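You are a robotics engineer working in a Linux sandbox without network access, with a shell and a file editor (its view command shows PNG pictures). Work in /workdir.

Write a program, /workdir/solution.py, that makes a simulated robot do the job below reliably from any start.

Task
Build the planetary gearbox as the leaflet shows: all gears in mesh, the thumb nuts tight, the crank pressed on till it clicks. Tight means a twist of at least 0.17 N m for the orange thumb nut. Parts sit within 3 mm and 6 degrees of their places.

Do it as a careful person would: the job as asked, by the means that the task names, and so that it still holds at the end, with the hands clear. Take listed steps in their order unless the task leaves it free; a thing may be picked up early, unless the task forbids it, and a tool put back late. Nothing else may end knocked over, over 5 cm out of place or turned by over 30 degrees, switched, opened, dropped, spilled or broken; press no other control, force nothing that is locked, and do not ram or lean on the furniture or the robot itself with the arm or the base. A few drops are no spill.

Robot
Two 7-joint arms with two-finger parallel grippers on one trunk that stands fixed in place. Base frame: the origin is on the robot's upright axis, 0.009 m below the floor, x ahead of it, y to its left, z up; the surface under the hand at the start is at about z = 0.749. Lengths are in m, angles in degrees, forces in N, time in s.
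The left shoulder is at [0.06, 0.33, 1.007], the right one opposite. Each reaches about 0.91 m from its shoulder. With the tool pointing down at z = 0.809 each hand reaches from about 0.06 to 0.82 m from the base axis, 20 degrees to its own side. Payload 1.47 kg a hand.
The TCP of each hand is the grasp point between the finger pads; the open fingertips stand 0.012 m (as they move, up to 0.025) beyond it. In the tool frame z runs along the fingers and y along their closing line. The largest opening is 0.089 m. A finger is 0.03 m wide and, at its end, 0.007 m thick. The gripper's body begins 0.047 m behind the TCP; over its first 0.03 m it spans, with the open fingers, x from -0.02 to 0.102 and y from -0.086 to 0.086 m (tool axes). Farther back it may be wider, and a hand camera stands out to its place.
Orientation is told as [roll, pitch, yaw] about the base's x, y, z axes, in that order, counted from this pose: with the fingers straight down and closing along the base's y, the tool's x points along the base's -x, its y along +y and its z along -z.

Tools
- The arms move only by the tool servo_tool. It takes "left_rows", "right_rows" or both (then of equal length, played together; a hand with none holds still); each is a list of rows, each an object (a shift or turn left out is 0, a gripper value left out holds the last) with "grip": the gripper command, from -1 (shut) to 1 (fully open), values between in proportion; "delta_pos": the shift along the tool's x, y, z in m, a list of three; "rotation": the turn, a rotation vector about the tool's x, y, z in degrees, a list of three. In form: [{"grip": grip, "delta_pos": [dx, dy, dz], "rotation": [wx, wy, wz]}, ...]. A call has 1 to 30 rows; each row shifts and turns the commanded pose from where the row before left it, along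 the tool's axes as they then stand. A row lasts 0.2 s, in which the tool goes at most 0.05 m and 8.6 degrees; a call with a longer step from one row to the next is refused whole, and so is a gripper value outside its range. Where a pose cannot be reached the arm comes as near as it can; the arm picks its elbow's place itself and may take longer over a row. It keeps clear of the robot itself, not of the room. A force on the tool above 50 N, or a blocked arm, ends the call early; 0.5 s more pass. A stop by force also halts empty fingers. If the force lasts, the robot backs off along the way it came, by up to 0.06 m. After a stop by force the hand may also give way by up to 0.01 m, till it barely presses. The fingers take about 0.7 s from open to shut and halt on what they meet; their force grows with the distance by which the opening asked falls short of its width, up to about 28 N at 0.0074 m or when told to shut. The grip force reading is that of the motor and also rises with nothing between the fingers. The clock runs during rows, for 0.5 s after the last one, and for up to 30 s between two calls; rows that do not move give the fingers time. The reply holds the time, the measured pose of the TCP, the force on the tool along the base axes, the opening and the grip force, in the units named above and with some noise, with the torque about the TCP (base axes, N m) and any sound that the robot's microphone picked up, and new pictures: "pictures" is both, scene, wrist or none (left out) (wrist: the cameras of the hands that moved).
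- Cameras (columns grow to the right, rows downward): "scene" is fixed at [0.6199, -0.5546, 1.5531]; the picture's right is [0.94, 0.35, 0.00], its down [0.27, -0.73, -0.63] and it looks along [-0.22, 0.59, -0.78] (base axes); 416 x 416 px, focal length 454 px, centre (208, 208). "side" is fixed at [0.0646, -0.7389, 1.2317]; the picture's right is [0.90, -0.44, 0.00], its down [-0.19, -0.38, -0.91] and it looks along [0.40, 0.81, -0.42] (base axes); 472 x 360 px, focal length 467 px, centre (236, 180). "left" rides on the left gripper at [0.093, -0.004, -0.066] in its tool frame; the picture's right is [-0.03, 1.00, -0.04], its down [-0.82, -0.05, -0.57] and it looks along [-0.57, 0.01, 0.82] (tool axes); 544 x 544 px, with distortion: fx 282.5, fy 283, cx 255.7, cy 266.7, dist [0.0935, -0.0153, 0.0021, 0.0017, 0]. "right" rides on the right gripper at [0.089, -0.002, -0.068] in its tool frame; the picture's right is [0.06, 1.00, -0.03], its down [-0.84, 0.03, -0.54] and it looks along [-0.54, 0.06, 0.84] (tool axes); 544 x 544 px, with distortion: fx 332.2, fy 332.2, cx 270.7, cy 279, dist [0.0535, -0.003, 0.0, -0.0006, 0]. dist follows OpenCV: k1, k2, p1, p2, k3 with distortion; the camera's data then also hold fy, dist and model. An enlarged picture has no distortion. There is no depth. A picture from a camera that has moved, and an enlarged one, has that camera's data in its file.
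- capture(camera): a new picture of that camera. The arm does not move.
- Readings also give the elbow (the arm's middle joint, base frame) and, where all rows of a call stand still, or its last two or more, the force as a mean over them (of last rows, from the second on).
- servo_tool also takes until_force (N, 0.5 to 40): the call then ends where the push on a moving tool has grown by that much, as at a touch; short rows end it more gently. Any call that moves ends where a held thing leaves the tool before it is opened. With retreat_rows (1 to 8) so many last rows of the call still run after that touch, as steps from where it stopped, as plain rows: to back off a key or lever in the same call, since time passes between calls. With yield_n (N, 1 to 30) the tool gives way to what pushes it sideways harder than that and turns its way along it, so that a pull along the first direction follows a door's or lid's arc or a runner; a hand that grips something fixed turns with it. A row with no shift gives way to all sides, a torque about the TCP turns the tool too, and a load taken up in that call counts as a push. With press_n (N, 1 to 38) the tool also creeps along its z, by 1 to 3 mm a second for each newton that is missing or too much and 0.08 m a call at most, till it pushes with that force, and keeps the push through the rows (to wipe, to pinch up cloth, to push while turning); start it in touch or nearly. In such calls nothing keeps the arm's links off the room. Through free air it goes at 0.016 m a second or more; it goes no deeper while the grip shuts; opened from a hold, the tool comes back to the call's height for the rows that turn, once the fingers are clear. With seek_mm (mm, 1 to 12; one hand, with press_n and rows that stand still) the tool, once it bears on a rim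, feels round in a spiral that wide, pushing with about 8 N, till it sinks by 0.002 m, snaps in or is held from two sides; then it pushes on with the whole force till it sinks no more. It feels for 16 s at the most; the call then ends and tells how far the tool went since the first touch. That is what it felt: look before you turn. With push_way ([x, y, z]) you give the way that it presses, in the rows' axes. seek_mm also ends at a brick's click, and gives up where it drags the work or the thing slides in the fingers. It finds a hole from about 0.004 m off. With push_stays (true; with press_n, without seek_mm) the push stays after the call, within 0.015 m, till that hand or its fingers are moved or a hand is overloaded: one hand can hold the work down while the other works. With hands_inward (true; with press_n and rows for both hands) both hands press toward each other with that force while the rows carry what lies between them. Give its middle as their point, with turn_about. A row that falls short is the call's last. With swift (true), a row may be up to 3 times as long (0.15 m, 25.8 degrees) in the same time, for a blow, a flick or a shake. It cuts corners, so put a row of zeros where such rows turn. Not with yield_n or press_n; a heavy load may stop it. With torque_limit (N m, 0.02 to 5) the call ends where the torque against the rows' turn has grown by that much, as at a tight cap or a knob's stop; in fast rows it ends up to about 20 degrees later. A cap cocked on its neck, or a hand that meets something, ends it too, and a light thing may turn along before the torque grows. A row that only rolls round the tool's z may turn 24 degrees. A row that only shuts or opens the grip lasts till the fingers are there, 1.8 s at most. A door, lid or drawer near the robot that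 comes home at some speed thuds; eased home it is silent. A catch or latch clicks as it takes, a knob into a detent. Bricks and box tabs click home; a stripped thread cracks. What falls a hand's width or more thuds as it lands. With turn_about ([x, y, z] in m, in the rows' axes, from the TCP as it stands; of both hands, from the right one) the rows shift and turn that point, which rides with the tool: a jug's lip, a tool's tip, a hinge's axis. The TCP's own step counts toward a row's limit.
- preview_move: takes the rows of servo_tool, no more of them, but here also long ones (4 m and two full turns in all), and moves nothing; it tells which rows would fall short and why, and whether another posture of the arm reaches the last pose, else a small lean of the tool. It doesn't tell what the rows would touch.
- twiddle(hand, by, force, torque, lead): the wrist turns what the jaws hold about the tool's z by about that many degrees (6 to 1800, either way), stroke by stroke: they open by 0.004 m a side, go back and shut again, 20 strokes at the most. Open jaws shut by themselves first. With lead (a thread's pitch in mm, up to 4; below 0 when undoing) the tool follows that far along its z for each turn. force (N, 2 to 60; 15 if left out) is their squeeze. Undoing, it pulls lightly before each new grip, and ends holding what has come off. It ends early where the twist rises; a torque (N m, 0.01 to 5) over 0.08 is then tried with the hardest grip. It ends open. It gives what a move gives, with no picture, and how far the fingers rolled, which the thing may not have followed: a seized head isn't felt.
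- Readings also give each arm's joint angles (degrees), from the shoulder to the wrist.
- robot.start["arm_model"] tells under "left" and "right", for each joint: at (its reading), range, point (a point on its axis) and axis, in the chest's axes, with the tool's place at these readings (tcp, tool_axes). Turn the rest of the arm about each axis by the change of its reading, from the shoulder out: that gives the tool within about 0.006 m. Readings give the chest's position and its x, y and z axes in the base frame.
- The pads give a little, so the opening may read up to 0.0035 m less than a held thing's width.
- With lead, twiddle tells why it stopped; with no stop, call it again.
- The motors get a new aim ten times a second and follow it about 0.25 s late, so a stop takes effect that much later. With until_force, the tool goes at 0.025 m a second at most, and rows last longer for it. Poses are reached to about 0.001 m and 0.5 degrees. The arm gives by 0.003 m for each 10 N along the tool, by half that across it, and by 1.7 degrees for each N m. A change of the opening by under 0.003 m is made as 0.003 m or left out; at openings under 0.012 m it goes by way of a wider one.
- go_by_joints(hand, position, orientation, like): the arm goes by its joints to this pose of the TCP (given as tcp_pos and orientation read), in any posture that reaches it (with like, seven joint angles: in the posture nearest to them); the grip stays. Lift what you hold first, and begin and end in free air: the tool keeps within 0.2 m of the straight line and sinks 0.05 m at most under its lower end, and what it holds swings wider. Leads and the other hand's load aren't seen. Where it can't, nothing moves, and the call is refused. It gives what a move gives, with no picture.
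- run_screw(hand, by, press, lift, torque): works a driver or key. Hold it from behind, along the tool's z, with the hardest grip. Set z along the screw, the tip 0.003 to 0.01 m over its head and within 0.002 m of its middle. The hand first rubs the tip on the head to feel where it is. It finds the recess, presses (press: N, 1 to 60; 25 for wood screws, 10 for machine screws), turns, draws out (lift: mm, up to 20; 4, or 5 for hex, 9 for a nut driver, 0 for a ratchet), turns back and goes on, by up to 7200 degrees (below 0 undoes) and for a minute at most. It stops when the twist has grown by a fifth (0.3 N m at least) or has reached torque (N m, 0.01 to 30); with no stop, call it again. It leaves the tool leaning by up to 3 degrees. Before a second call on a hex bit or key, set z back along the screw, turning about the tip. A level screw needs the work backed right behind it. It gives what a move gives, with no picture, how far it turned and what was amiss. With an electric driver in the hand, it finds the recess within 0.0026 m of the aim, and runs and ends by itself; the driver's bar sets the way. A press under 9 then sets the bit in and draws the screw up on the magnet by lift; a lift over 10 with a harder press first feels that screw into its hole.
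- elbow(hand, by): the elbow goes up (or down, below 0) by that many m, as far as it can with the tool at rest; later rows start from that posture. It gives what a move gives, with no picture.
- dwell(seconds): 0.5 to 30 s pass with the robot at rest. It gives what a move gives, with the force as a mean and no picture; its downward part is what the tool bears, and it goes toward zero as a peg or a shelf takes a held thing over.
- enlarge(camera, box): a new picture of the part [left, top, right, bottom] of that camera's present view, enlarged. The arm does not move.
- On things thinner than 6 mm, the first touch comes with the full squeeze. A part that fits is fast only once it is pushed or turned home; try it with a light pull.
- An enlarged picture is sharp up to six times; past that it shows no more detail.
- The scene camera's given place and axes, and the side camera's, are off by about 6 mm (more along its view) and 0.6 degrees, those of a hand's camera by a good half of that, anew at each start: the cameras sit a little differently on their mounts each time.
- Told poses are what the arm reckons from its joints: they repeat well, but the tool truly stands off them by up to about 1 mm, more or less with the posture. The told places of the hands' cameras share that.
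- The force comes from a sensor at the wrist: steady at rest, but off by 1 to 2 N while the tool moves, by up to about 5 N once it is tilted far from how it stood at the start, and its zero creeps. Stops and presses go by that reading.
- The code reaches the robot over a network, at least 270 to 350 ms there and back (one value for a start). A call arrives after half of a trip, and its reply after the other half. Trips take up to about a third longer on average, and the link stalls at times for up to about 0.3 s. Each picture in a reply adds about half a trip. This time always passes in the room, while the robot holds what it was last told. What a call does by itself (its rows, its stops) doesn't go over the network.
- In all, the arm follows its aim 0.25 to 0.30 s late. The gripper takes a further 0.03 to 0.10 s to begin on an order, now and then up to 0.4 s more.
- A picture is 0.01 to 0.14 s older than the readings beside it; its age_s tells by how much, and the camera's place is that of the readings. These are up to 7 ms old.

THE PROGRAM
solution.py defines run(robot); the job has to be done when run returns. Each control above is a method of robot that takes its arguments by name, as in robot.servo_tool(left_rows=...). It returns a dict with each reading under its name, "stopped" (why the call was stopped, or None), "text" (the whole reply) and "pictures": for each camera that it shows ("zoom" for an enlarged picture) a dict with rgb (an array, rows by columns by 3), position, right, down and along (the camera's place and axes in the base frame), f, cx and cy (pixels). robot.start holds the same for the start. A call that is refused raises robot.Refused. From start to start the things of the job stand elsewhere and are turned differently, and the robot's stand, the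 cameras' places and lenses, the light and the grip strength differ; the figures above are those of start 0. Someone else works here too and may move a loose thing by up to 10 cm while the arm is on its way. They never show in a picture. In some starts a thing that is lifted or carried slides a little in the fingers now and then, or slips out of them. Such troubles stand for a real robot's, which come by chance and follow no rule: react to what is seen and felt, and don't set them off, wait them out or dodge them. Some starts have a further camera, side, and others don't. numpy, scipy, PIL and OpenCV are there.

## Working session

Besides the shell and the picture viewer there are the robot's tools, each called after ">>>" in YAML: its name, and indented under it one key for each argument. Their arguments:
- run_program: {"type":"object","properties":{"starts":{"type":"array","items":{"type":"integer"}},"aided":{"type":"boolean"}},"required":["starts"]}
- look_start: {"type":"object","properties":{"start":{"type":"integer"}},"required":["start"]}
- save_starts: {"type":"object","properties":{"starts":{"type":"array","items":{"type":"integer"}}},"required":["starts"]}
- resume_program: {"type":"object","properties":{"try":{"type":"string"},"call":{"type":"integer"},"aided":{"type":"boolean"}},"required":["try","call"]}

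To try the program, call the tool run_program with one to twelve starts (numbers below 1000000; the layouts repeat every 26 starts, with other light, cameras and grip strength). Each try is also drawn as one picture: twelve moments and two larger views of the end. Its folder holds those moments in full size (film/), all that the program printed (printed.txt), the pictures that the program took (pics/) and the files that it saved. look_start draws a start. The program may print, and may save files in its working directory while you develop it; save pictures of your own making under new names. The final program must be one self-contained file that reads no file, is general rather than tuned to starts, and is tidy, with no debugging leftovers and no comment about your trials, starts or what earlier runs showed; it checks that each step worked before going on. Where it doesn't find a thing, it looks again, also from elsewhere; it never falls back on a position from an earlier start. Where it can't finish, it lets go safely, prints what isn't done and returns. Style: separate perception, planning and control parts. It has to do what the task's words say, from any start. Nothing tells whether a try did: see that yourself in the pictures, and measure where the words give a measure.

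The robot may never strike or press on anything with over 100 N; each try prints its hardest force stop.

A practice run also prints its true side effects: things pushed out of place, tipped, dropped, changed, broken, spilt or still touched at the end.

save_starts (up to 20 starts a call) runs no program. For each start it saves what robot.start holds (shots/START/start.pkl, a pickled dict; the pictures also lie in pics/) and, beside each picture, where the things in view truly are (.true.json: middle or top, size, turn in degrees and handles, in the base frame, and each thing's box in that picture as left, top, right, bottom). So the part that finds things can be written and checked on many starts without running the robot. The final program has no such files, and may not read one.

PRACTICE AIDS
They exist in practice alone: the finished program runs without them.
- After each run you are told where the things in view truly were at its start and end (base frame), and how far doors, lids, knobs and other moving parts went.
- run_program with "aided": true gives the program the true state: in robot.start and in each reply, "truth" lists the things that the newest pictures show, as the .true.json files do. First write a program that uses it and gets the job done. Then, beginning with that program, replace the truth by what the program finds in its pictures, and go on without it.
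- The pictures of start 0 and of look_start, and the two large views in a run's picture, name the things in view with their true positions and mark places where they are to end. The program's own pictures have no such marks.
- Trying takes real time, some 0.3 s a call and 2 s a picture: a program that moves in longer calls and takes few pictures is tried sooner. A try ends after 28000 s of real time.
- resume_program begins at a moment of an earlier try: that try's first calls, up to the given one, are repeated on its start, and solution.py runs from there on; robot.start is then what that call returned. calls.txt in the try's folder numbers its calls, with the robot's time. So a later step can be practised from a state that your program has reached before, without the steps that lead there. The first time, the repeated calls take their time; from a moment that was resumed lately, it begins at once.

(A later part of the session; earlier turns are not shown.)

```bash
cd /workdir && cat src/75_scout.py src/80_job.py
```

```text
# ----------------------------------------------------------------------------------------------------------------
# The job: finding things
# ----------------------------------------------------------------------------------------------------------------

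# The scores from which a fit is believed: of a part that is expected, of a new one, and without a second look.
LIKELY, SURE, BEYOND_DOUBT = 0.45, 0.55, 0.72

# How far a held part may be from where it is thought to be: three shifts and three turns in the tool's axes.
AS_GRASPED = np.array([0.6 * MM, 0.6 * MM, 0.2 * MM, 0.3, 0.3, 4])
AS_CARRIED = np.array([0.2 * MM, 0.4 * MM, 1.5 * MM, 0.3, 2, 2])
AS_SLID = np.array([1.5 * MM, 1 * MM, 5 * MM, 1, 10, 6])

# Sets of turns and leans of the hand for looking round a spot; each search takes the next set.
SIDES = (((-110, 0), (0, 20), (0, 0), (110, 0)), ((-120, 0), (0, 0), (120, 0)),
         ((-140, 0), (-50, 0), (50, 0), (140, 20)))


class Scout(Crew):
    def __init__(self, robot):
        super().__init__(robot)
        self.sides = itertools.cycle(SIDES)

    def stations(self):
        return [(arm, hand_pose([x, y * arm.outward, ALOFT], 180, lean)) for arm in self.arms
                for x, y, lean in ((0.4, 0.13, 20), (0.62, 0.13, 35), (0.62, 0.4, 35), (0.4, 0.4, 20))]

    def scan(self, view, tumbled, wanted=None):
        """Looks closely at each patch that may be a missing part, and takes note of the best fits.
        Gives the parts found with their views."""
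        bench, found = self.bench, []
        plan = PlanView(view, bench.table)

        def is_in_the_open(patch):
            return bench.margin(patch.middle) > -0.3 and not (tumbled and bench.is_screened(view.eye, patch.middle))

        def fits_of(tint):
            for patch in plan.patches(tint, bench.parts):
                shapes = [shape for shape in bench.missing() if could_be(patch, shape)]
                if shapes and (wanted or is_in_the_open)(patch):
                    close = self.arm.look(patch.middle, 1.25 * patch.radius + 0.025)
                    yield *identify(close, patch, shapes, bench.table, tumbled, bench.near(patch.middle, 0.1)), close

        for tint in (PLAIN, TEAL, YELLOW, RED, WHITE):
            fits = fits_of(tint) if any(shape.tint == tint for shape in bench.missing()) else ()
            for shape, fit, close in sorted(fits, key=lambda option: -option[1].score):
                part = Part(shape, fit.pose)
                if fit.score > SURE and close.frames(part.cloud).mean() > 0.6 and bench.add(part):
                    found.append((self.arm, part, close))
        return found

    def confirm(self, part):
        """Keeps a find only if it is also seen well from close by, from two sides."""
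        self.bench.parts.remove(part)
        with contextlib.suppress(Setback):
            views = list(self.look_round(part.middle, part.shape.radius + 18 * MM, ((-50, 0), (50, 0))))
            others, spread = self.neighbours(part), resting(4 * MM, 0 if part.upright else 5)
            guess = search(views[0], part.shape, all_turns(part.shape, part.pose), 12 * MM, others)[0].pose
            fit = refine(views, part.shape, guess, spread, others=others, radius=4 * MM)
            part.pose = fit.pose
            if fit.score > SURE and self.bench.add(part):
                self.bench.lay_down(part)

    def sweep(self, tumbled):
        """Looks for the missing parts in all that the camera sees now."""
        for _, part, _ in self.scan(self.arm.look(), tumbled):
            self.confirm(part)

    def survey_from(self, pose, eyes):
        """Scans the part of the bench that is nearer to this station than to the others. Gives a view, the points
        that two views side by side have shown, and the parts found."""
        arm, bench, views = self.arm, self.bench, []
        for side in (-0.025, 0.025):
            self.go_aloft(arm, shift(side * (pose @ arm.mount)[:3, 0]) @ pose)
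            arm.read_mount()
            views.append(arm.look())
        points, eye = stereo_points(*views), place_of(pose @ arm.mount)
        if bench.table is None:
            bench.table = commonest_height(points) - 5 * MM

        def is_near_and_low(patch):
            heights = points[length((points - patch.middle)[:, :2]) < patch.radius + 0.01, 2] - bench.table
            return (length(eye - patch.middle) < length(eyes - patch.middle).min() + 0.03
                    and len(heights) > 5 and np.median(heights) < 0.04)

        return views[0], points, self.scan(views[1], False, is_near_and_low)

    def survey(self):
        """Finds the kit and the clutter, and how the cameras sit on the hands."""
        bench, stations, clouds, found = self.bench, self.stations(), [], []
        eyes = np.array([place_of(pose @ arm.mount) for arm, pose in stations])
        for arm in self.arms:
            self.park(arm)
        for arm, pose in stations:
            self.call(arm.reach)
            view, points, parts = self.survey_from(pose, eyes)
            clouds.append((arm, view, points))
            found += parts
        if not bench.all(BEARING):
            raise Setback('the bearings are nowhere to be seen')
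        bench.take_stock(np.vstack([points for _, _, points in clouds]))
        for arm in sorted(self.arms, key=lambda arm: arm is not self.arm):
            self.calibrate(self.call(arm.reach))
        self.call(self.arm.reach)
        for arm, part, view in found:
            view.camera = view.camera @ arm.mount_error
            guess = raised(part.pose, bench.table - part.bottom)
            fit = locate(view, part.shape, [guess], 15 * MM, resting(0.1 * MM, 0 if part.upright else 5))
            part.pose = fit.pose if fit.score > SURE else guess
            if fit.score < BEYOND_DOUBT:
                self.confirm(part)
        self.search_all_over(tumbled=False)
        if not bench.all(BASE):
            raise Setback('the base is nowhere to be seen')
        bench.take_stock(np.vstack([apply(view.camera @ arm.mount_error @ inverse(view.camera), points)
                                    for arm, view, points in clouds]))

    def calibrate(self, arm):
        """Finds how the camera sits on the hand, and the bench's height, by looking at a bearing from all sides."""
        work = (self.bench.all(BASE) + self.bench.parts)[0].middle
        marks = sorted(self.bench.all(BEARING),
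                       key=lambda part: abs(arm.reach.distance(part.middle) - 0.52) + length(part.middle - work) / 3)
        for mark, tolerance in zip(itertools.cycle(marks), (1.3, 1.5, 1.8, 2.2, 3, 3)):
            views, points = [], []
            for tool in self.planner.round_trip(arm.reach, arm.mount, mark.middle, arm.boxes()):
                self.go(tool)
                arm.read_mount()
                view = arm.look(mark.middle, 0.03)
                fit = locate(view, BEARING, [mark.pose], 16 * MM, resting(0.02))
                if fit.score > SURE:
                    views.append(view)
                    points.append(place_of(fit.pose))
            if len(views) >= 6:
                error, place, scatter = calibrate(views, points)
                if scatter < tolerance:
                    arm.mount_error, arm.table = error, place[2]
                    return
        raise Setback('a camera could not be calibrated')

    def search_all_over(self, tumbled):
        """Looks for the missing parts from one station after the other."""
        for arm, pose in sorted(self.stations(), key=lambda station: station[0] is not self.arm):
            if self.bench.missing():
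                self.go_aloft(self.call(arm.reach), pose)
                self.sweep(tumbled)

    def look_round(self, spot, radius, sides):
        """Views of a ball from one side after the other, by the nearer arm, as long as a part is missing."""
        reach = min(self.planner.reaches, key=lambda reach: reach.distance(spot) - 0.1 * (reach is self.arm.reach))
        for yaw, lean in sides:
            if self.bench.missing():
                self.call(reach)
                yield self.go_to_look(spot, radius, hand_pose(0, reach.bearing(spot) + 180 + yaw, lean))

    def search_gearbox(self):
        """Looks for the missing parts on and in the gearbox."""
        bench = self.bench
        views = list(self.look_round(bench.base.middle, 0.115, next(self.sides)))
        self.find_gears()
        for shape in bench.missing():
            known = bench.near(bench.base.middle, 0.2)
            for point in likely_places(views, shape, known, bench.base):
                fit = fit_freely(views, shape, all_attitudes(shape, point), known)
                if fit.score > SURE and bench.add(Part(shape, right_way_up(shape, fit.pose))):
                    break

    def search(self):
        """Looks for the missing parts: round where they were last seen or else round the gearbox, then all over."""
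        bench = self.bench
        spots, bench.last_seen = bench.last_seen or [place_of(bench.base.pose)], []
        if bench.missing() and length(spots - place_of(bench.base.pose)).min() < BASE.footprint + 0.08:
            self.search_gearbox()
        for spot in spots:
            for _ in self.look_round(spot, 0.15, next(self.sides)[::-1]):
                self.sweep(tumbled=True)
        self.search_all_over(tumbled=True)

    def neighbours(self, part, *left_out):
        """What may hide a part: the things round it and what the hand holds."""
        load = self.arm.load
        held = [Part(load.part.shape, self.arm.pose @ load.held)] if load else []
        return held + [other for other in self.bench.near(part.middle, 0.1, part)
                       if other not in (load and load.part, *left_out)]

    def refit(self, view, part, radius, turns=False):
        """Moves a part to where a view shows it, if that is near where it was. Tells whether it is."""
        guesses = all_turns(part.shape, part.pose) if turns else [part.pose]
        fit = locate(view, part.shape, guesses, radius, resting(0.1 * MM, 0 if part.upright else 3),
                     self.neighbours(part))
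        if fit.score > LIKELY:
            moved = self.bench.base if part is self.bench.landmark else part
            self.bench.put(moved, nearest_alike(part.shape, fit.pose, part.pose) @ inverse(part.pose) @ moved.pose)
        return fit.score > LIKELY

    def find_part(self, part, like):
        """Measures a loose part from close by."""
        view = self.go_to_look(part.middle, part.shape.radius + 12 * MM, like)
        if part is self.bench.base:
            self.find_gearbox()
        elif not (self.refit(view, part, 8 * MM, tilt_of(part.pose) < 5) or self.refit(view, part, 15 * MM, True)):
            self.bench.lose(part, part.middle)
            raise Setback(f'the {part.shape.name} is not where it was')

    def find_gearbox(self):
        """Measures how the gearbox stands, from where the hand is or else from further off. Gives the view."""
        bench = self.bench
        view = self.arm.look(bench.base.middle, 0.105)
        for yaw in (0, 90, -90, 90):
            if view.frames(bench.landmark.cloud).mean() < 0.6 or yaw:
                view = self.go_to_look(bench.base.middle, 0.105, self.arm.aim)
            if self.refit(view, bench.landmark, 15 * MM, True):
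                return view
            self.refit(self.go_to_look(bench.base.middle, 0.16, turn(z=yaw) @ self.arm.aim), bench.landmark, 0.11, True)
        raise Setback('the gearbox is not where it was')

    def find_gears(self):
        """Measures how the gearbox stands and how its open gears are turned."""
        bench, view = self.bench, self.find_gearbox()
        if not bench.fitted(SUN):
            for part in bench.fitted(CARRIER) + bench.fitted(PLANET):
                self.refit(view, part, 4 * MM, True)

    def find_pin(self, seat):
        """Measures the pin of a seat from close by, where it can be seen."""
        guide = seat.guide
        view = self.arm.look(seat.at_height(seat.entry - 5 * MM), 0.022)
        fit = locate_nearby(view, guide, self.neighbours(guide, seat.host))
        if fit.score > SURE:
            self.bench.put(seat.host, shift(place_of(fit.pose) - place_of(guide.pose)) @ seat.host.pose)

    def find_load(self, spread=AS_CARRIED):
        """Measures how the part sits in the fingers. Depth is poorly seen, so only a move across the view counts."""
        arm = self.arm
        shape, axes, expected = arm.load.part.shape, arm.pose[:3, :3], arm.pose @ arm.load.held
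        view = arm.look(apply(expected, shape.middle), shape.radius + 10 * MM)
        others = self.bench.near(place_of(expected), 0.2, arm.load.part)
        fit = refine([view], shape, expected, spread, axes=axes, others=others, radius=2 * MM)
        if fit.score < 0.7:
            pivot = shift(apply(arm.pose, (fingertip(arm.gap) - 4 * MM) * UP))
            guesses = [raised(pivot @ turn(*angle * axes[:, 1]) @ inverse(pivot) @ expected, -drop * MM)
                       for angle, drop in itertools.product((-14, -7, 0, 7, 14), (0, 3, 6))]
            slid = max((refine([view], shape, rough.pose, AS_SLID, expected, axes, others)
                        for rough in search(view, shape, guesses, 6 * MM, others)[:3]), key=lambda fit: fit.score)
            fit = slid if slid.score > fit.score + 0.1 else fit
        if fit.score < LIKELY:
            raise Setback(f'the {shape.name} sits badly in the fingers')
        pose = nearest_alike(shape, fit.pose, expected)
        if view.apparent_move(shape, expected, pose) > 0.25 * MM:
            arm.load = arm.load._replace(held=inverse(arm.pose) @ pose)

    def inspect(self, part):
        """Measures the place, height and tilt of a part that was just let go, from two sides at least."""
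        arm, radius = self.arm, part.shape.radius + 10 * MM
        views = [arm.look(part.middle, radius)]
        for yaw in (0, 60, -120):
            views.append(self.go_to_look(part.middle, radius, turn(z=yaw) @ arm.aim))
            others, fits = self.neighbours(part), []
            for rise in (0, -2 * MM, 2 * MM):
                guesses = all_turns(part.shape, level(place_of(part.pose) + rise * UP, yaw_of(part.pose)))
                guess = search(views[-1], part.shape, guesses, (10 if yaw else 4) * MM, others)[0].pose
                fits.append(refine(views[-2:], part.shape, guess, resting(0.01, 3), others=others, radius=2 * MM))
            fit = max(fits, key=lambda fit: fit.score)
            if fit.score > LIKELY:
                part.pose = nearest_alike(part.shape, fit.pose, part.pose)
                return
        self.bench.lose(part, part.middle)
        raise Setback(f'the {part.shape.name} is not where it was put')


# ----------------------------------------------------------------------------------------------------------------
# The job: building
# ----------------------------------------------------------------------------------------------------------------

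ATTEMPTS = 9
PRESS_FORCE = 39
PRESS_GAP = {BEARING: 11.5 * MM, CRANK: 0.0}  # the fingertips straddle a bearing's pin
THREAD_PITCH = 1 * MM
SNUG, TIGHT, TIGHT_ENOUGH = 0.1, 0.25, 0.21  # twists in N m; the job asks for 0.17


class Builder(Scout):
    def __init__(self, robot):
        super().__init__(robot)
        self.seat = None

    def pick(self, part, transfer, refuge):
        arm = self.call(transfer.reach)
        self.find_part(part, part.pose @ transfer.grasp.tool)
        arm.open_to(transfer.opening)
        tool = part.pose @ transfer.grasp.tool
        self.go(raised(tool, part.cloud[:, 2].max() - tool[2, 3] + 0.04))
        if arm.lower(tool, 4, step=5 * MM) or arm.height < tool[2, 3] + 1.5 * MM:
            arm.shut()
        if abs(arm.gap - transfer.grasp.width) > 2.5 * MM:
            arm.open_to(transfer.opening)
            arm.back_off(raised(arm.aim, 0.015))
            self.bench.lose(part, part.middle)
            self.fail(tool, f'the {part.shape.name} is not between the fingers as planned')
        held = shift(place_of(inverse(arm.pose) @ tool) * [1, 0, 1]) @ inverse(transfer.grasp.tool)
        arm.load = Load(part, held, arm.gap, refuge)
        if self.bench.is_astray(part):
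            self.lift_out(part)
        else:
            self.find_load(AS_GRASPED)

    def lift_out(self, part):
        """Draws a part gently up out of the gearbox, and lets go of it if it is caught there."""
        arm = self.arm
        clear = raised(arm.aim, max(self.bench.table + 0.095 - part.bottom, 0.01))
        for _ in range(4):
            if arm.move(clear, step=4 * MM, until_force=3):
                return
            if length(arm.force) > 6:
                break
            clear = shift(1 * MM * arm.force * [1, 1, 0]) @ clear
        self.let_go()
        self.bench.lose(part, part.middle)
        self.fail(clear, f'the {part.shape.name} is caught in the gearbox')

    def let_go(self, spare=LETTING_GO):
        arm = self.arm
        self.bench.put(arm.load.part, arm.pose @ arm.load.held)
        arm.open_to(arm.load.width + spare)

    def set_down(self):
        """Puts what the hand holds on the bench. A part that is set down askew settles on its foot."""
        arm = self.arm
        part, held, _, goal = arm.load
        tool = goal @ inverse(held)
        self.go(raised(tool, 0.03))
        arm.lower(raised(tool, -0.5 * MM), 3, step=2.5 * MM)
        settles = 5 < tilt_of(goal) < 45
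        self.let_go(2.5 * LETTING_GO if settles else LETTING_GO)
        if tilt_of(goal) < 45:
            part.pose = level([*place_of(part.pose)[:2], self.bench.table], yaw_of(part.pose))
        self.bench.lay_down(part)
        if settles:
            arm.back_off(arm.aim @ shift(-0.03 * UP))

    def shift_part(self, part, transfer):
        self.pick(part, transfer, transfer.goal)
        self.set_down()

    def shift_any(self, parts):
        """Sets the first of the parts that can be got at down where it is handier. Tells whether there was one."""
        for part in parts:
            transfer = self.planner.handier(part, self.seat.point)
            if transfer:
                self.shift_part(part, transfer)
                return True
        return False

    def free_hand(self):
        """After a setback: sets down what the hand still holds, and looks for whatever has gone missing."""
        arm = self.arm
        if arm.holding:
            self.set_down()
        elif arm.load:
            self.bench.lose(arm.load.part, place_of(arm.pose @ arm.load.held))
            arm.load = None
        for _ in range(2 * bool(self.bench.last_seen)):
            self.search()

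    def draw_base_near(self):
        """Moves the base a little if the arms can't work over all its studs."""
        for _ in range(ATTEMPTS):
            goal, blocking = self.planner.nearer_base()
            if not self.shift_any(blocking):
                break
        transfer = goal is not None and not blocking and self.planner.fitting(self.bench.base, [goal])
        if transfer:
            self.shift_part(self.bench.base, transfer)

    def take_out(self, strays):
        """Takes a fallen part out of the gearbox; where it can't be got at, the last part built in has to go first."""
        built = self.bench.built
        if not self.shift_any(strays):
            if not built or built[-1].shape in (BEARING, NUT):
                raise Setback(f'the {strays[0].shape.name} can not be got out of the gearbox')
            built.pop().host = None
            self.seat = next_seat(self.bench)

    def fetch(self, seat):
        """Picks up a part for a seat, after standing it upright, bringing it nearer or making room round it where
        that is needed."""
        bench, planner = self.bench, self.planner
        for _ in range(5):
            parts = sorted(bench.loose(seat.shape), key=lambda part: length(part.middle - seat.point))
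            plans = [(part, transfer) for part in parts if (transfer := planner.fitting(part, seat.goals()))]
            if plans:
                part, transfer = min(plans, key=lambda plan: plan[1].cost - 0.3 * (plan[1].reach is self.arm.reach))
                self.pick(part, transfer, part.pose)
                return part, transfer
            beside = [other for part in parts for other in bench.near(part.middle, part.shape.radius + 0.02, part)]
            if not self.shift_any(parts + [other for other in beside if other in bench.loose()]):
                break
        raise Setback(f'no {seat.shape.name} can be got at')

    def insert(self, seat, yaw):
        """Takes the held part over its seat, and eases it down till it is home or has to be pressed or screwed."""
        arm = self.arm
        self.go(level(seat.at_height(seat.hover), yaw) @ inverse(arm.load.held))
        self.find_load()
        self.find_gears()
        hover = level(seat.at_height(seat.hover), seat.yaw_near(yaw)) @ inverse(arm.load.held)
        if length(place_of(hover) - place_of(arm.aim)) > 8 * MM:
            self.go(hover)
            self.find_load()
        if seat.shape.footprint < 0.06:
            self.find_pin(seat)
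        start, deepest, best_aim = seat.entry + 4 * MM, np.inf, np.eye(4)
        for nudge in seat.nudges(arm.load.held):
            if tilt_of(arm.load.held) < 174:
                break
            first, *lead, last = (pose @ best_aim @ nudge @ inverse(arm.load.held)
                                  for pose in seat.way_in(seat.yaw_near(yaw), start))
            arm.move(raised(first, max(0.0, arm.height - first[2, 3] - 5 * MM)), first, step=5 * MM, until_force=5)
            if all(arm.lower(pose) for pose in lead):
                arm.sink(last)
            height = seat.release + arm.height - last[2, 3]
            if seat.release - 2.8 * MM < height < seat.catch + 1.5 * MM:
                self.let_go()
                return
            if not seat.catch < height < seat.entry + 4 * MM:
                break
            if height < deepest - 0.6 * MM:
                deepest, best_aim = height, best_aim @ nudge
            start = height + 2.5 * MM
            arm.move(raised(arm.aim, 2.5 * MM))
            self.find_load()
        arm.back_off(raised(arm.aim, max(0.0, hover[2, 3] - arm.height)))
        self.fail(raised(hover, seat.release - seat.hover), f'the {seat.shape.name} does not go in')

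    def press_home(self, part, seat, tool):
        """Presses a part down its pin with the fingertips; in the grip it would slip and cock. The fingers come to
        their gap by opening, or they would take the load for a grasp and squeeze."""
        arm, gap = self.arm, PRESS_GAP[part.shape]
        reach_down = HOLDS[part.shape][0].high * MM + fingertip(gap)
        touching = placed(tool, place_of(part.pose) + reach_down * UP)
        over = raised(touching, max(self.bench.table + seat.entry + fingertip(gap) - touching[2, 3], 0) + 4 * MM)
        home = seat.point[2] + reach_down
        arm.back_off(over)
        arm.send([grip_row(max(gap - 4 * MM, 0)), grip_row(gap)])
        if not arm.lower(raised(over, home - over[2, 3] - 3 * MM), step=1.5 * MM):
            arm.press(PRESS_FORCE)
            seat.is_fast |= arm.clicked or part.shape is not CRANK
        part.pose = raised(part.pose, seat.point[2] + max(arm.height - home, 0) - part.pose[2, 3])
        arm.back_off(raised(over, arm.height + 12 * MM - over[2, 3]), gap=gap + 4 * MM)

    def screw_on(self, nut, seat, tool):
        """Turns a nut down stroke by stroke, and tightens it where it gets snug. Tells whether it is tight."""
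        arm, gap = self.arm, (HOLDS[NUT][0].width + 9) * MM
        back, onward = self.planner.swing_room(arm.reach, tool, gap, nut)
        stroke, way = max(onward - back, NUT.period), nut.pose[2, 3] - seat.point[2]
        angle = descent = 0
        arm.lower(tool, 4, step=5 * MM)
        for _ in range(0, 12 * 360, stroke):
            start = raised(tool, -min(descent, way))
            arm.roll(start @ turn(z=angle), back - angle, gap=gap)
            free = arm.roll(raised(start, -1.2 * THREAD_PITCH) @ turn(z=back), stroke, gap=0.0,
                            torque_limit=SNUG if descent > way - 2 * THREAD_PITCH else 1.5 * SNUG)
            turned_by = (yaw_of(start @ turn(z=back)) - yaw_of(arm.pose) + 15) % 360 - 15
            angle, descent = back + turned_by, descent + THREAD_PITCH * turned_by / 360
            if not free:
                run_up = NUT.period * min(3, round(turned_by / NUT.period))
                arm.roll(arm.aim, -run_up, gap=gap)
                if self.tighten():
                    return True
                angle = back + (yaw_of(start @ turn(z=back)) - yaw_of(arm.pose) + 30) % 360 - 30
        arm.open_to(gap)
        return False

    def tighten(self):
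        """Turns a nut on in small steps, as long as the twist keeps growing, and tells whether it got tight. Before
        the whole gearbox begins to turn along, the hand bears down on it."""
        arm = self.arm
        gap, slack, twists = arm.gap, arm.twist, [0.0] * 4
        arm.shut()
        for step in range(24):
            arm.follow([raised(arm.aim, -3 * MM * (step == 13)) @ turn(z=3)])
            twists = twists[1:] + [arm.twist - slack]
            if np.mean(twists) > TIGHT or (step > 10 and np.mean(twists) < SNUG / 2):
                break
        arm.open_to(gap)
        return np.mean(twists) - (arm.twist - slack) / 2 > TIGHT_ENOUGH

    def fasten(self, part, seat, resumed):
        """Presses or screws home a part that sits on its pin, and notes whether it was felt or heard to get there."""
        yaw, grasp = yaw_of(nearest_alike(part.shape, part.pose, seat.transfer.goal)), seat.transfer.grasp
        tool = level(place_of(part.pose), yaw) @ grasp.tool
        if resumed:
            self.call(seat.transfer.reach).open_to(grasp.width + LETTING_GO)
            self.go(raised(tool, 0.035))
        if part.shape is NUT:
            seat.is_fast = self.screw_on(part, seat, tool)
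            part.pose = self.arm.pose @ inverse(grasp.tool)
        else:
            self.press_home(part, seat, tool)

    def place(self, seat, part):
        """One attempt to fill a seat, or to finish with the part that an earlier attempt has left in it."""
        resumed = part is not None
        if not resumed:
            part, seat.transfer = self.fetch(seat)
            seat.is_fast = seat.catch == seat.height
            self.insert(seat, yaw_of(seat.transfer.goal))
        if seat.catch > seat.height:
            self.fasten(part, seat, resumed)
        self.inspect(part)
        seat.checks += 1
        if part.shape is NUT or not seat.holds(part):
            self.find_gears()
        if not (seat.is_fast and seat.holds(part)):
            raise Setback(f'the {part.shape.name} is not home')
        self.bench.settle(part, seat)
        self.seat = next_seat(self.bench)

    def advance(self):
        """Fills the next seat, unless something has to be taken out of the gearbox first."""
        bench, seat = self.bench, self.seat
        if not bench.loose(seat.shape):
            self.search_all_over(tumbled=False)
            self.search()
        occupant = seat.occupant() if seat.transfer else None
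        strays = [part for part in bench.loose() if part is not occupant and bench.is_astray(part)]
        if strays:
            self.take_out(sorted(strays, key=lambda part: -part.bottom))
        else:
            self.place(seat, occupant)

    def persist(self, step):
        """Does a step, and after each setback frees the hand and does it anew."""
        for attempts_left in reversed(range(ATTEMPTS)):
            try:
                self.free_hand()
                return step()
            except Setback:
                if not attempts_left:
                    raise

    def build(self):
        self.seat = next_seat(self.bench)
        self.persist(self.draw_base_near)
        for _ in range(4 * sum(KIT.values())):
            self.persist(self.advance)
            if self.seat is None:
                return
        raise Setback('parts keep falling into the gearbox')

    def withdraw(self):
        """Sets down what the hand holds and takes it clear of the bench."""
        if self.arm.holding:
            self.persist(self.free_hand)
        self.arm.load = None
        self.park(self.arm)


def run(robot):
    builder = Builder(robot)
    try:
        builder.survey()
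        builder.build()
        print('The gearbox is built.')
    except (Setback, robot.Refused) as reason:
        print(f'Stopped, because {reason}. Not built in: {builder.bench.left_over()}.')
    try:
        builder.withdraw()
    except (Setback, robot.Refused) as reason:
        print(f'The hand may not be clear, because {reason}.')
```

```bash
cd /workdir && cat src/10_geometry.py src/50_reach.py; cat dev/hook.py; cat dev/mk.py
```

```text
"""Builds the planetary gearbox of the leaflet with a two-armed robot.

The file has five parts: geometry and the models of the parts, perception (pictures to poses), planning
(poses to grasps and paths), control (the arms) and the job itself (the leaflet's steps, each one checked).
Lengths are in metres and angles in degrees; only the models are written down in millimetres.
A pose is a 4 x 4 matrix, in the base frame unless its name says otherwise.
"""
import contextlib
import itertools
from collections import namedtuple
from functools import cached_property, lru_cache

import cv2
import numpy as np
from scipy.optimize import least_squares
from scipy.spatial import ConvexHull, cKDTree
from scipy.spatial.transform import Rotation

# ----------------------------------------------------------------------------------------------------------------
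# Geometry
# ----------------------------------------------------------------------------------------------------------------

MM = 0.001
UP = np.array([0.0, 0.0, 1.0])
FINGERS_DOWN = np.diag([-1.0, 1.0, -1.0, 1.0])


def wrap(angle, period=360.0):
    return (angle + period / 2) % period - period / 2


def length(vectors):
    return np.linalg.norm(vectors, axis=-1)


def unit(vectors):
    return vectors / np.maximum(length(vectors), 1e-12)[..., None]


def heading(vector):
    return np.degrees(np.arctan2(vector[..., 1], vector[..., 0]))


def toward(angle):
    """The level unit vector with this heading."""
    return np.array([np.cos(np.radians(angle)), np.sin(np.radians(angle)), 0.0])


def shift(vector):
    pose = np.eye(4)
    pose[:3, 3] = vector
    return pose


def turn(x=0.0, y=0.0, z=0.0):
    """The pose of a rotation vector."""
    pose = np.eye(4)
    pose[:3, :3] = cv2.Rodrigues(np.radians(np.array([x, y, z], float)))[0]
    return pose


def turn_of(pose):
    return Rotation.from_matrix(pose[:3, :3]).as_rotvec(degrees=True)


def inverse(pose):
    return np.linalg.inv(pose)


def apply(pose, points):
    return np.asarray(points) @ pose[:3, :3].T + pose[:3, 3]


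def place_of(pose):
    return pose[..., :3, 3]


def placed(pose, point):
    """The pose with the same axes at another point."""
    return shift(point - place_of(pose)) @ pose


def raised(pose, height):
    return shift(height * UP) @ pose


def yaw_of(pose):
    return heading(pose[:3, 0])


def tilt_of(pose):
    return np.degrees(np.arccos(np.clip(pose[..., 2, 2], -1, 1)))


def level(point, yaw=0.0):
    return shift(point) @ turn(z=yaw)


def swing(start, end):
    """The smallest rotation vector that takes one direction into another."""
    axis = np.cross(start, end)
    return unit(axis) * np.degrees(np.arctan2(length(axis), np.dot(start, end)))


def thinned(points, cell):
    return points[np.sort(np.unique(np.floor(points / cell), axis=0, return_index=True)[1])]


def box_corners(boxes):
    return np.array([corner for box in boxes for corner in itertools.product(*box.T)])


def distance_to_segment(points, start, end):
    share = np.clip((points - start) @ (end - start) / ((end - start) @ (end - start)), 0, 1)
    return length(points - start - share[:, None] * (end - start))


# ----------------------------------------------------------------------------------------------------------------
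# Planning: what an arm reaches
# ----------------------------------------------------------------------------------------------------------------

ROW_SHIFT, ROW_TURN = 0.04, 7.5


def hand_pose(point, yaw, lean=0.0):
    """The tool at a point with its camera looking toward yaw; a lean swings the fingers toward the camera's side."""
    return level(point, yaw) @ turn(y=lean) @ FINGERS_DOWN


class Reach:
    """An arm seen as a shoulder, an elbow above the line to the wrist, and a wrist that can't turn all round."""

    UPPER_ARM, FOREARM, WRIST_OFFSET, HAND, GIRTH = 0.2977, 0.3512, 0.076, 0.247, 0.055

    def __init__(self, shoulder):
        self.shoulder = shoulder

    def bearing(self, point):
        return heading(point - self.shoulder)

    def distance(self, point):
        return length((point - self.shoulder)[:2])

    def coordinates(self, pose):
        """Place, lean (a rotation vector) and twist, which is 0 with the camera away from the shoulder."""
        lean = swing(-UP, pose[:3, 2])
        return np.r_[place_of(pose), lean, wrap(yaw_of(turn(*-lean) @ pose) - self.bearing(place_of(pose)))]

    def pose_at(self, coordinates):
        point, lean, twist = coordinates[:3], coordinates[3:6], coordinates[6]
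        return shift(point) @ turn(*lean) @ hand_pose(0, twist + self.bearing(point) + 180)

    def joints(self, pose):
        """The places of the elbow, of the wrist's joint and of the top of the hand."""
        along = pose[:3, 2]
        top = place_of(pose) - self.HAND * along
        wrist = top - self.WRIST_OFFSET * unit(np.cross(along, toward(self.bearing(top) + 90)))
        span = np.clip(length(wrist - self.shoulder), 0.1, self.UPPER_ARM + self.FOREARM)
        out = (span ** 2 + self.UPPER_ARM ** 2 - self.FOREARM ** 2) / (2 * span)
        line = unit(wrist - self.shoulder)
        rise = np.sqrt(max(self.UPPER_ARM ** 2 - out ** 2, 0)) * unit(UP - line * line[2])
        return self.shoulder + out * line + rise, wrist, top

    def strain(self, pose):
        """0 for an easy pose, 1 or more near a limit and infinite beyond it."""
        _, wrist, top = self.joints(pose)
        along, bearing = pose[:3, 2], self.bearing(top)
        sideways, inward = (np.degrees(np.arcsin(along @ toward(bearing + angle))) for angle in (90, 180))
        shares = np.array([(length(wrist - self.shoulder) - 0.59) / 0.045,
                           (0.3 - min(self.distance(top), self.distance(top * [1, -1, 1]))) / 0.08,
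                           (abs(self.coordinates(pose)[6]) + abs(sideways) - 125) / 33,
                           (abs(sideways) - 5) / 35, (inward - 10) / 25])
        return np.inf if shares.max() > 1 else (np.maximum(shares, 0) ** 2).sum()

    def ease(self, point):
        """The strain of working straight down on a point."""
        return self.strain(hand_pose(point + 0.03 * UP, self.bearing(point) + 180))

    def line(self, start, end, step=ROW_SHIFT):
        """The poses of the rows that lead from one pose to another."""
        first, last = self.coordinates(start), self.coordinates(end)
        count = max(1, int(np.ceil(length(last[:3] - first[:3]) / step - 1e-6)))
        while True:
            poses = [self.pose_at(stage) for stage in np.linspace(first, last, count + 1)]
            widest = max(length(turn_of(inverse(before) @ after)) for before, after in itertools.pairwise(poses))
            if widest <= ROW_TURN:
                return poses[1:]
            count = int(np.ceil(count * widest / ROW_TURN))




# ======== development hook ========
import pickle, time, os, sys, traceback, builtins, base64, zlib
np.set_printoptions(precision=1, suppress=True, linewidth=220)
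_log = open('log.txt', 'w'); _S = dict(calls=0, clock=0, views=0, job=None, t0=time.time(), seat=0)
def log(*a): builtins.print('%d/%.0f' % (_S['calls'], _S['clock']), *a, file=_log, flush=True)
def P_(p): return '(%.1f %.1f %.1f y%.1f t%.1f)' % (*(place_of(p)[:2] * 1e3), (p[2, 3] - (_S['job'].bench.table or 0)) * 1e3, yaw_of(p), min(tilt_of(p), 180 - tilt_of(p)))
def wrap_robot(robot):
    for name in ('servo_tool', 'enlarge', 'capture', 'twiddle', 'dwell', 'preview_move', 'go_by_joints', 'elbow'):
        def make(name, f):
            def g(**k):
                r = f(**k); _S['calls'] += 1; _S['clock'] = r.get('clock', _S['clock'])
                if name == 'enlarge': _S['pic'] = r['pictures']['zoom']; _S['truth'] = r.get('truth'); return r
                side = k.get('hand') or ('left' if 'left_rows' in k else 'right')
                extra = [l for l in r['text'].split('\n') if l and not l.startswith(('left_', 'right_', 'chest', 'clock')) and 'joints allow' not in l]
                extra = [l.replace('the force on the tool changed by as much as was asked; the commanded pose now lies on the row\'s line, as far along as the tool got', 'TOUCH') for l in extra]
                if side + '_tcp_pos' in r:
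                    log('    ', name[:5], side[0], len(k.get(side + '_rows', [])), {a: b for a, b in k.items() if 'rows' not in a and a != 'hand'} or '',
                        (np.array(r[side + '_tcp_pos']) - [0, 0, getattr(getattr(_S['job'],'bench',None),'table',0) or 0]) * 1e3, np.array(r[side + '_orientation']), 'F', np.array(r[side + '_wrist_force']), 'T%.2f' % r[side + '_wrist_torque'][2], 'gap%.1f' % (r[side + '_finger_gap'] * 1e3), *extra, 'J', *np.round(r[side + '_joint angles']).astype(int))
                return r
            return g
        setattr(robot, name, make(name, getattr(robot, name)))
def traced(owner, name, show=None, before=None):
    f = getattr(owner, name) if owner else globals()[name]
    def g(*a, **k):
        if before: before(*a, **k)
        r = f(*a, **k)
        if show: show(r, *a, **k)
        return r
    if owner: setattr(owner, name, g)
    else: globals()[name] = g
_fits = open('fits.pkl', 'wb')
def _looked(v, arm, *a, **k):
    _S['views'] += 1; v.id = _S['calls']
    pickle.dump(('view', v.id, dict(jpg=cv2.imencode('.jpg', _S['pic']['rgb'][..., ::-1], [1, 95, cv2.IMWRITE_JPEG_SAMPLING_FACTOR, 0x111111])[1], camera=v.camera, focal=v.focal, centre=v.centre + .5, tool=arm.pose, gap=arm.gap, side=arm.side, truth=_S['truth'], table=_S['job'].bench.table)), _fits); _fits.flush()
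def _refined(r, views, shape, pose, spread, prior=None, axes=None, others=(), radius=None):
    if sys._getframe(2).f_code.co_name in ('<genexpr>', 'locate') and _S.get('in_locate'): return
    _note(r, views, shape, pose, others)
def _note(r, views, shape, pose, others):
    log('  fit', [v.id for v in views], shape.name, P_(r.pose), 'd', (place_of(r.pose) - place_of(pose)) * 1e3, 'dy%.1f' % wrap(yaw_of(r.pose) - yaw_of(pose), shape.period or 1e-3), 's%.2f' % r.score)
    pickle.dump(('fit', [v.id for v in views], dict(shape=shape.name, pose=r.pose, guess=pose, score=r.score, cameras=[v.camera for v in views], others=[(o.shape.name, o.pose) for o in others])), _fits); _fits.flush()
def _located(r, view, shape, guesses, radius, spread, others=()):
    _S['in_locate'] = False; _note(r, [view], shape, guesses[0], others)
traced(Arm, 'look', _looked); traced(None, 'refine', _refined); traced(None, 'locate', _located, lambda *a, **k: _S.update(in_locate=True))
traced(None, 'calibrate', lambda r, v, p: log('CAL', len(v), place_of(r[0]) * 1e3, np.round(turn_of(r[0]), 2).tolist(), np.round(r[1] * 1e3, 2).tolist(), 'scatter %.2f' % r[2]))
def _desc(x):
    if isinstance(x, Part): return x.shape.name + P_(x.pose)
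    if isinstance(x, Seat): return 'seat:' + x.shape.name + str((x.point - [0, 0, x.bench.table]) * 1e3)
    if isinstance(x, Transfer): return 'T(%s c%.1f open%.0f goal%s)' % ('L' if x.reach.shoulder[1] > 0 else 'R', x.cost, x.opening * 1e3, P_(x.goal))
    if isinstance(x, np.ndarray) and x.shape == (4, 4): return P_(x)
    return x.name if isinstance(x, Shape) else '%.4f' % x if isinstance(x, float) else getattr(x, 'side', '') if '<' in str(x) else str(x)[:40]
for _c in Builder.__mro__[:-1]:
    for _n, _f in list(vars(_c).items()):
        if callable(_f) and _n not in ('__init__', 'go', 'go_aloft', 'refit', 'stations', 'call', 'go_to_look', 'fail', 'neighbours', 'sight', 'persist', 'free_hand', 'find_gears', 'advance', 'scan', 'fasten', 'sweep'):
            traced(_c, _n, None, lambda self, *a, _n=_n, **k: log(_n.upper(), *map(_desc, a)))
traced(Bench, 'settle', None, lambda b, p, s: log('SEATED', p.shape.name, (place_of(p.pose) - s.point) * 1e3, 't%.1f' % tilt_of(p.pose)))
traced(Arm, 'sink', lambda r, *a, **k: log('SUNK %.1f' % (r * 1e3)))
Setback.__init__ = lambda self, *a: (log('SETBACK', *a), Exception.__init__(self, *a))[1]
def _dump(job):
    b = job.bench
    return dict(table=b.table, clutter=b.clutter.astype(np.float16), extent=b.extent, parts=[(p.shape.name, p.pose, b.parts.index(p.host) if p.host else None) for p in b.parts],
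                arms=[(a.mount, a.mount_error, a.table, a.aim, a.load and (b.parts.index(a.load.part), a.load.held, a.load.width)) for a in job.arms], arm=job.arms.index(job.arm), built=[b.parts.index(p) for p in b.built], seat=_S['seat'], start=_S['start'])
def checkpoint(job, *a):
    job.arm.robot.dwell(seconds=0.5)
    pickle.dump(('state', _S['calls'], _dump(job)), _fits); _fits.flush(); log('CHECKPOINT', _S['calls'], 'seat', _S['seat'], 'wall %.0f' % (time.time() - _S['t0']))
def _restore(job, d):
    b = job.bench; by = {s.name: s for s in KIT}
    b.table, b.clutter, b.extent = d['table'], d['clutter'].astype(float), d['extent']; b.parts = [Part(by[n], p) for n, p, h in d['parts']]
    for p, (n, _, h) in zip(b.parts, d['parts']): p.host = None if h is None else b.parts[h]
    order = lambda p: (p.pose[2, 3] > b.table + .058, [BEARING, CARRIER, None, RING, PLANET, SUN, SPACER, BRIDGE, NUT, CRANK].index(None if p.host.shape is CARRIER else p.shape), b.parts.index(p.host))
    b.built = [b.parts[i] for i in d['built']] if 'built' in d else sorted((p for p in b.parts if p.host), key=order)
    for a, v in zip(job.arms, d['arms']):
        m, a.mount_error, a.table, a.aim, l = v; a.mounts = [m]; a.load = l and Load(b.parts[l[0]], *l[1:])
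    job.arm = job.arms[d['arm']]
_init = Builder.__init__
def _init2(self, robot): _S['job'] = self; _init(self, robot)
Builder.__init__ = _init2
_persist = Builder.persist
def _persist2(self, step):
    if step.__name__ in ('advance',):
        _S['seat'] = len(self.bench.built); checkpoint(self)
        if _S['seat'] >= STOP: raise SystemExit
        if 'experiment' in globals(): experiment(self)
    return _persist(self, step)
Builder.persist = _persist2
_run = run
def run(robot):
    wrap_robot(robot)
    if STATE:
        d = _S['state'] = pickle.loads(zlib.decompress(base64.b64decode(STATE))); _S['calls'] = d['calls']
        pics = {k: dict(p, rgb=np.zeros((544, 544, 3), np.uint8)) for k, p in d['start']['pictures'].items()}
        robot.start = {**d['start'], **robot.start, 'pictures': pics}
        Builder.survey = lambda self: _restore(self, d); Builder.draw_base_near = lambda self: None
    _S['start'] = dict(robot.start, pictures={k: dict(p, rgb=None) for k, p in robot.start['pictures'].items()}, truth=None, text='')
    try: _run(robot)
    except SystemExit: pass
    except Exception: log(traceback.format_exc()); builtins.print('CRASH', traceback.format_exc()[-300:])
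    log('END wall %.0f' % (time.time() - _S['t0']))
"""mk.py [final] [stop=N] [from=runs/X:CALL] [exp=file]"""
import sys,glob,pickle,base64,zlib
o=dict(a.split('=') if '=' in a else (a,1) for a in sys.argv[1:])
s=''.join(open(f).read() for f in sorted(glob.glob('/workdir/src/*.py')))
if 'final' not in o:
    st=None
    if 'from' in o:
        d,c=o['from'].split(':'); f=open('/workdir/runs/'+d+'/fits.pkl','rb')
        while True:
            k,i,v=pickle.load(f)
            if k=='state' and i==int(c): st=base64.b64encode(zlib.compress(pickle.dumps(dict(v,calls=i)))).decode(); break
    s+='\nSTOP = %s\nSTATE = %r\n'%(o.get('stop',99),st)+open('/workdir/dev/hook.py').read()
    if 'exp' in o: s+=open('/workdir/dev/xlib.py').read()+open(o['exp']).read()
compile(s,'solution.py','exec'); open('/workdir/solution.py','w').write(s)
```

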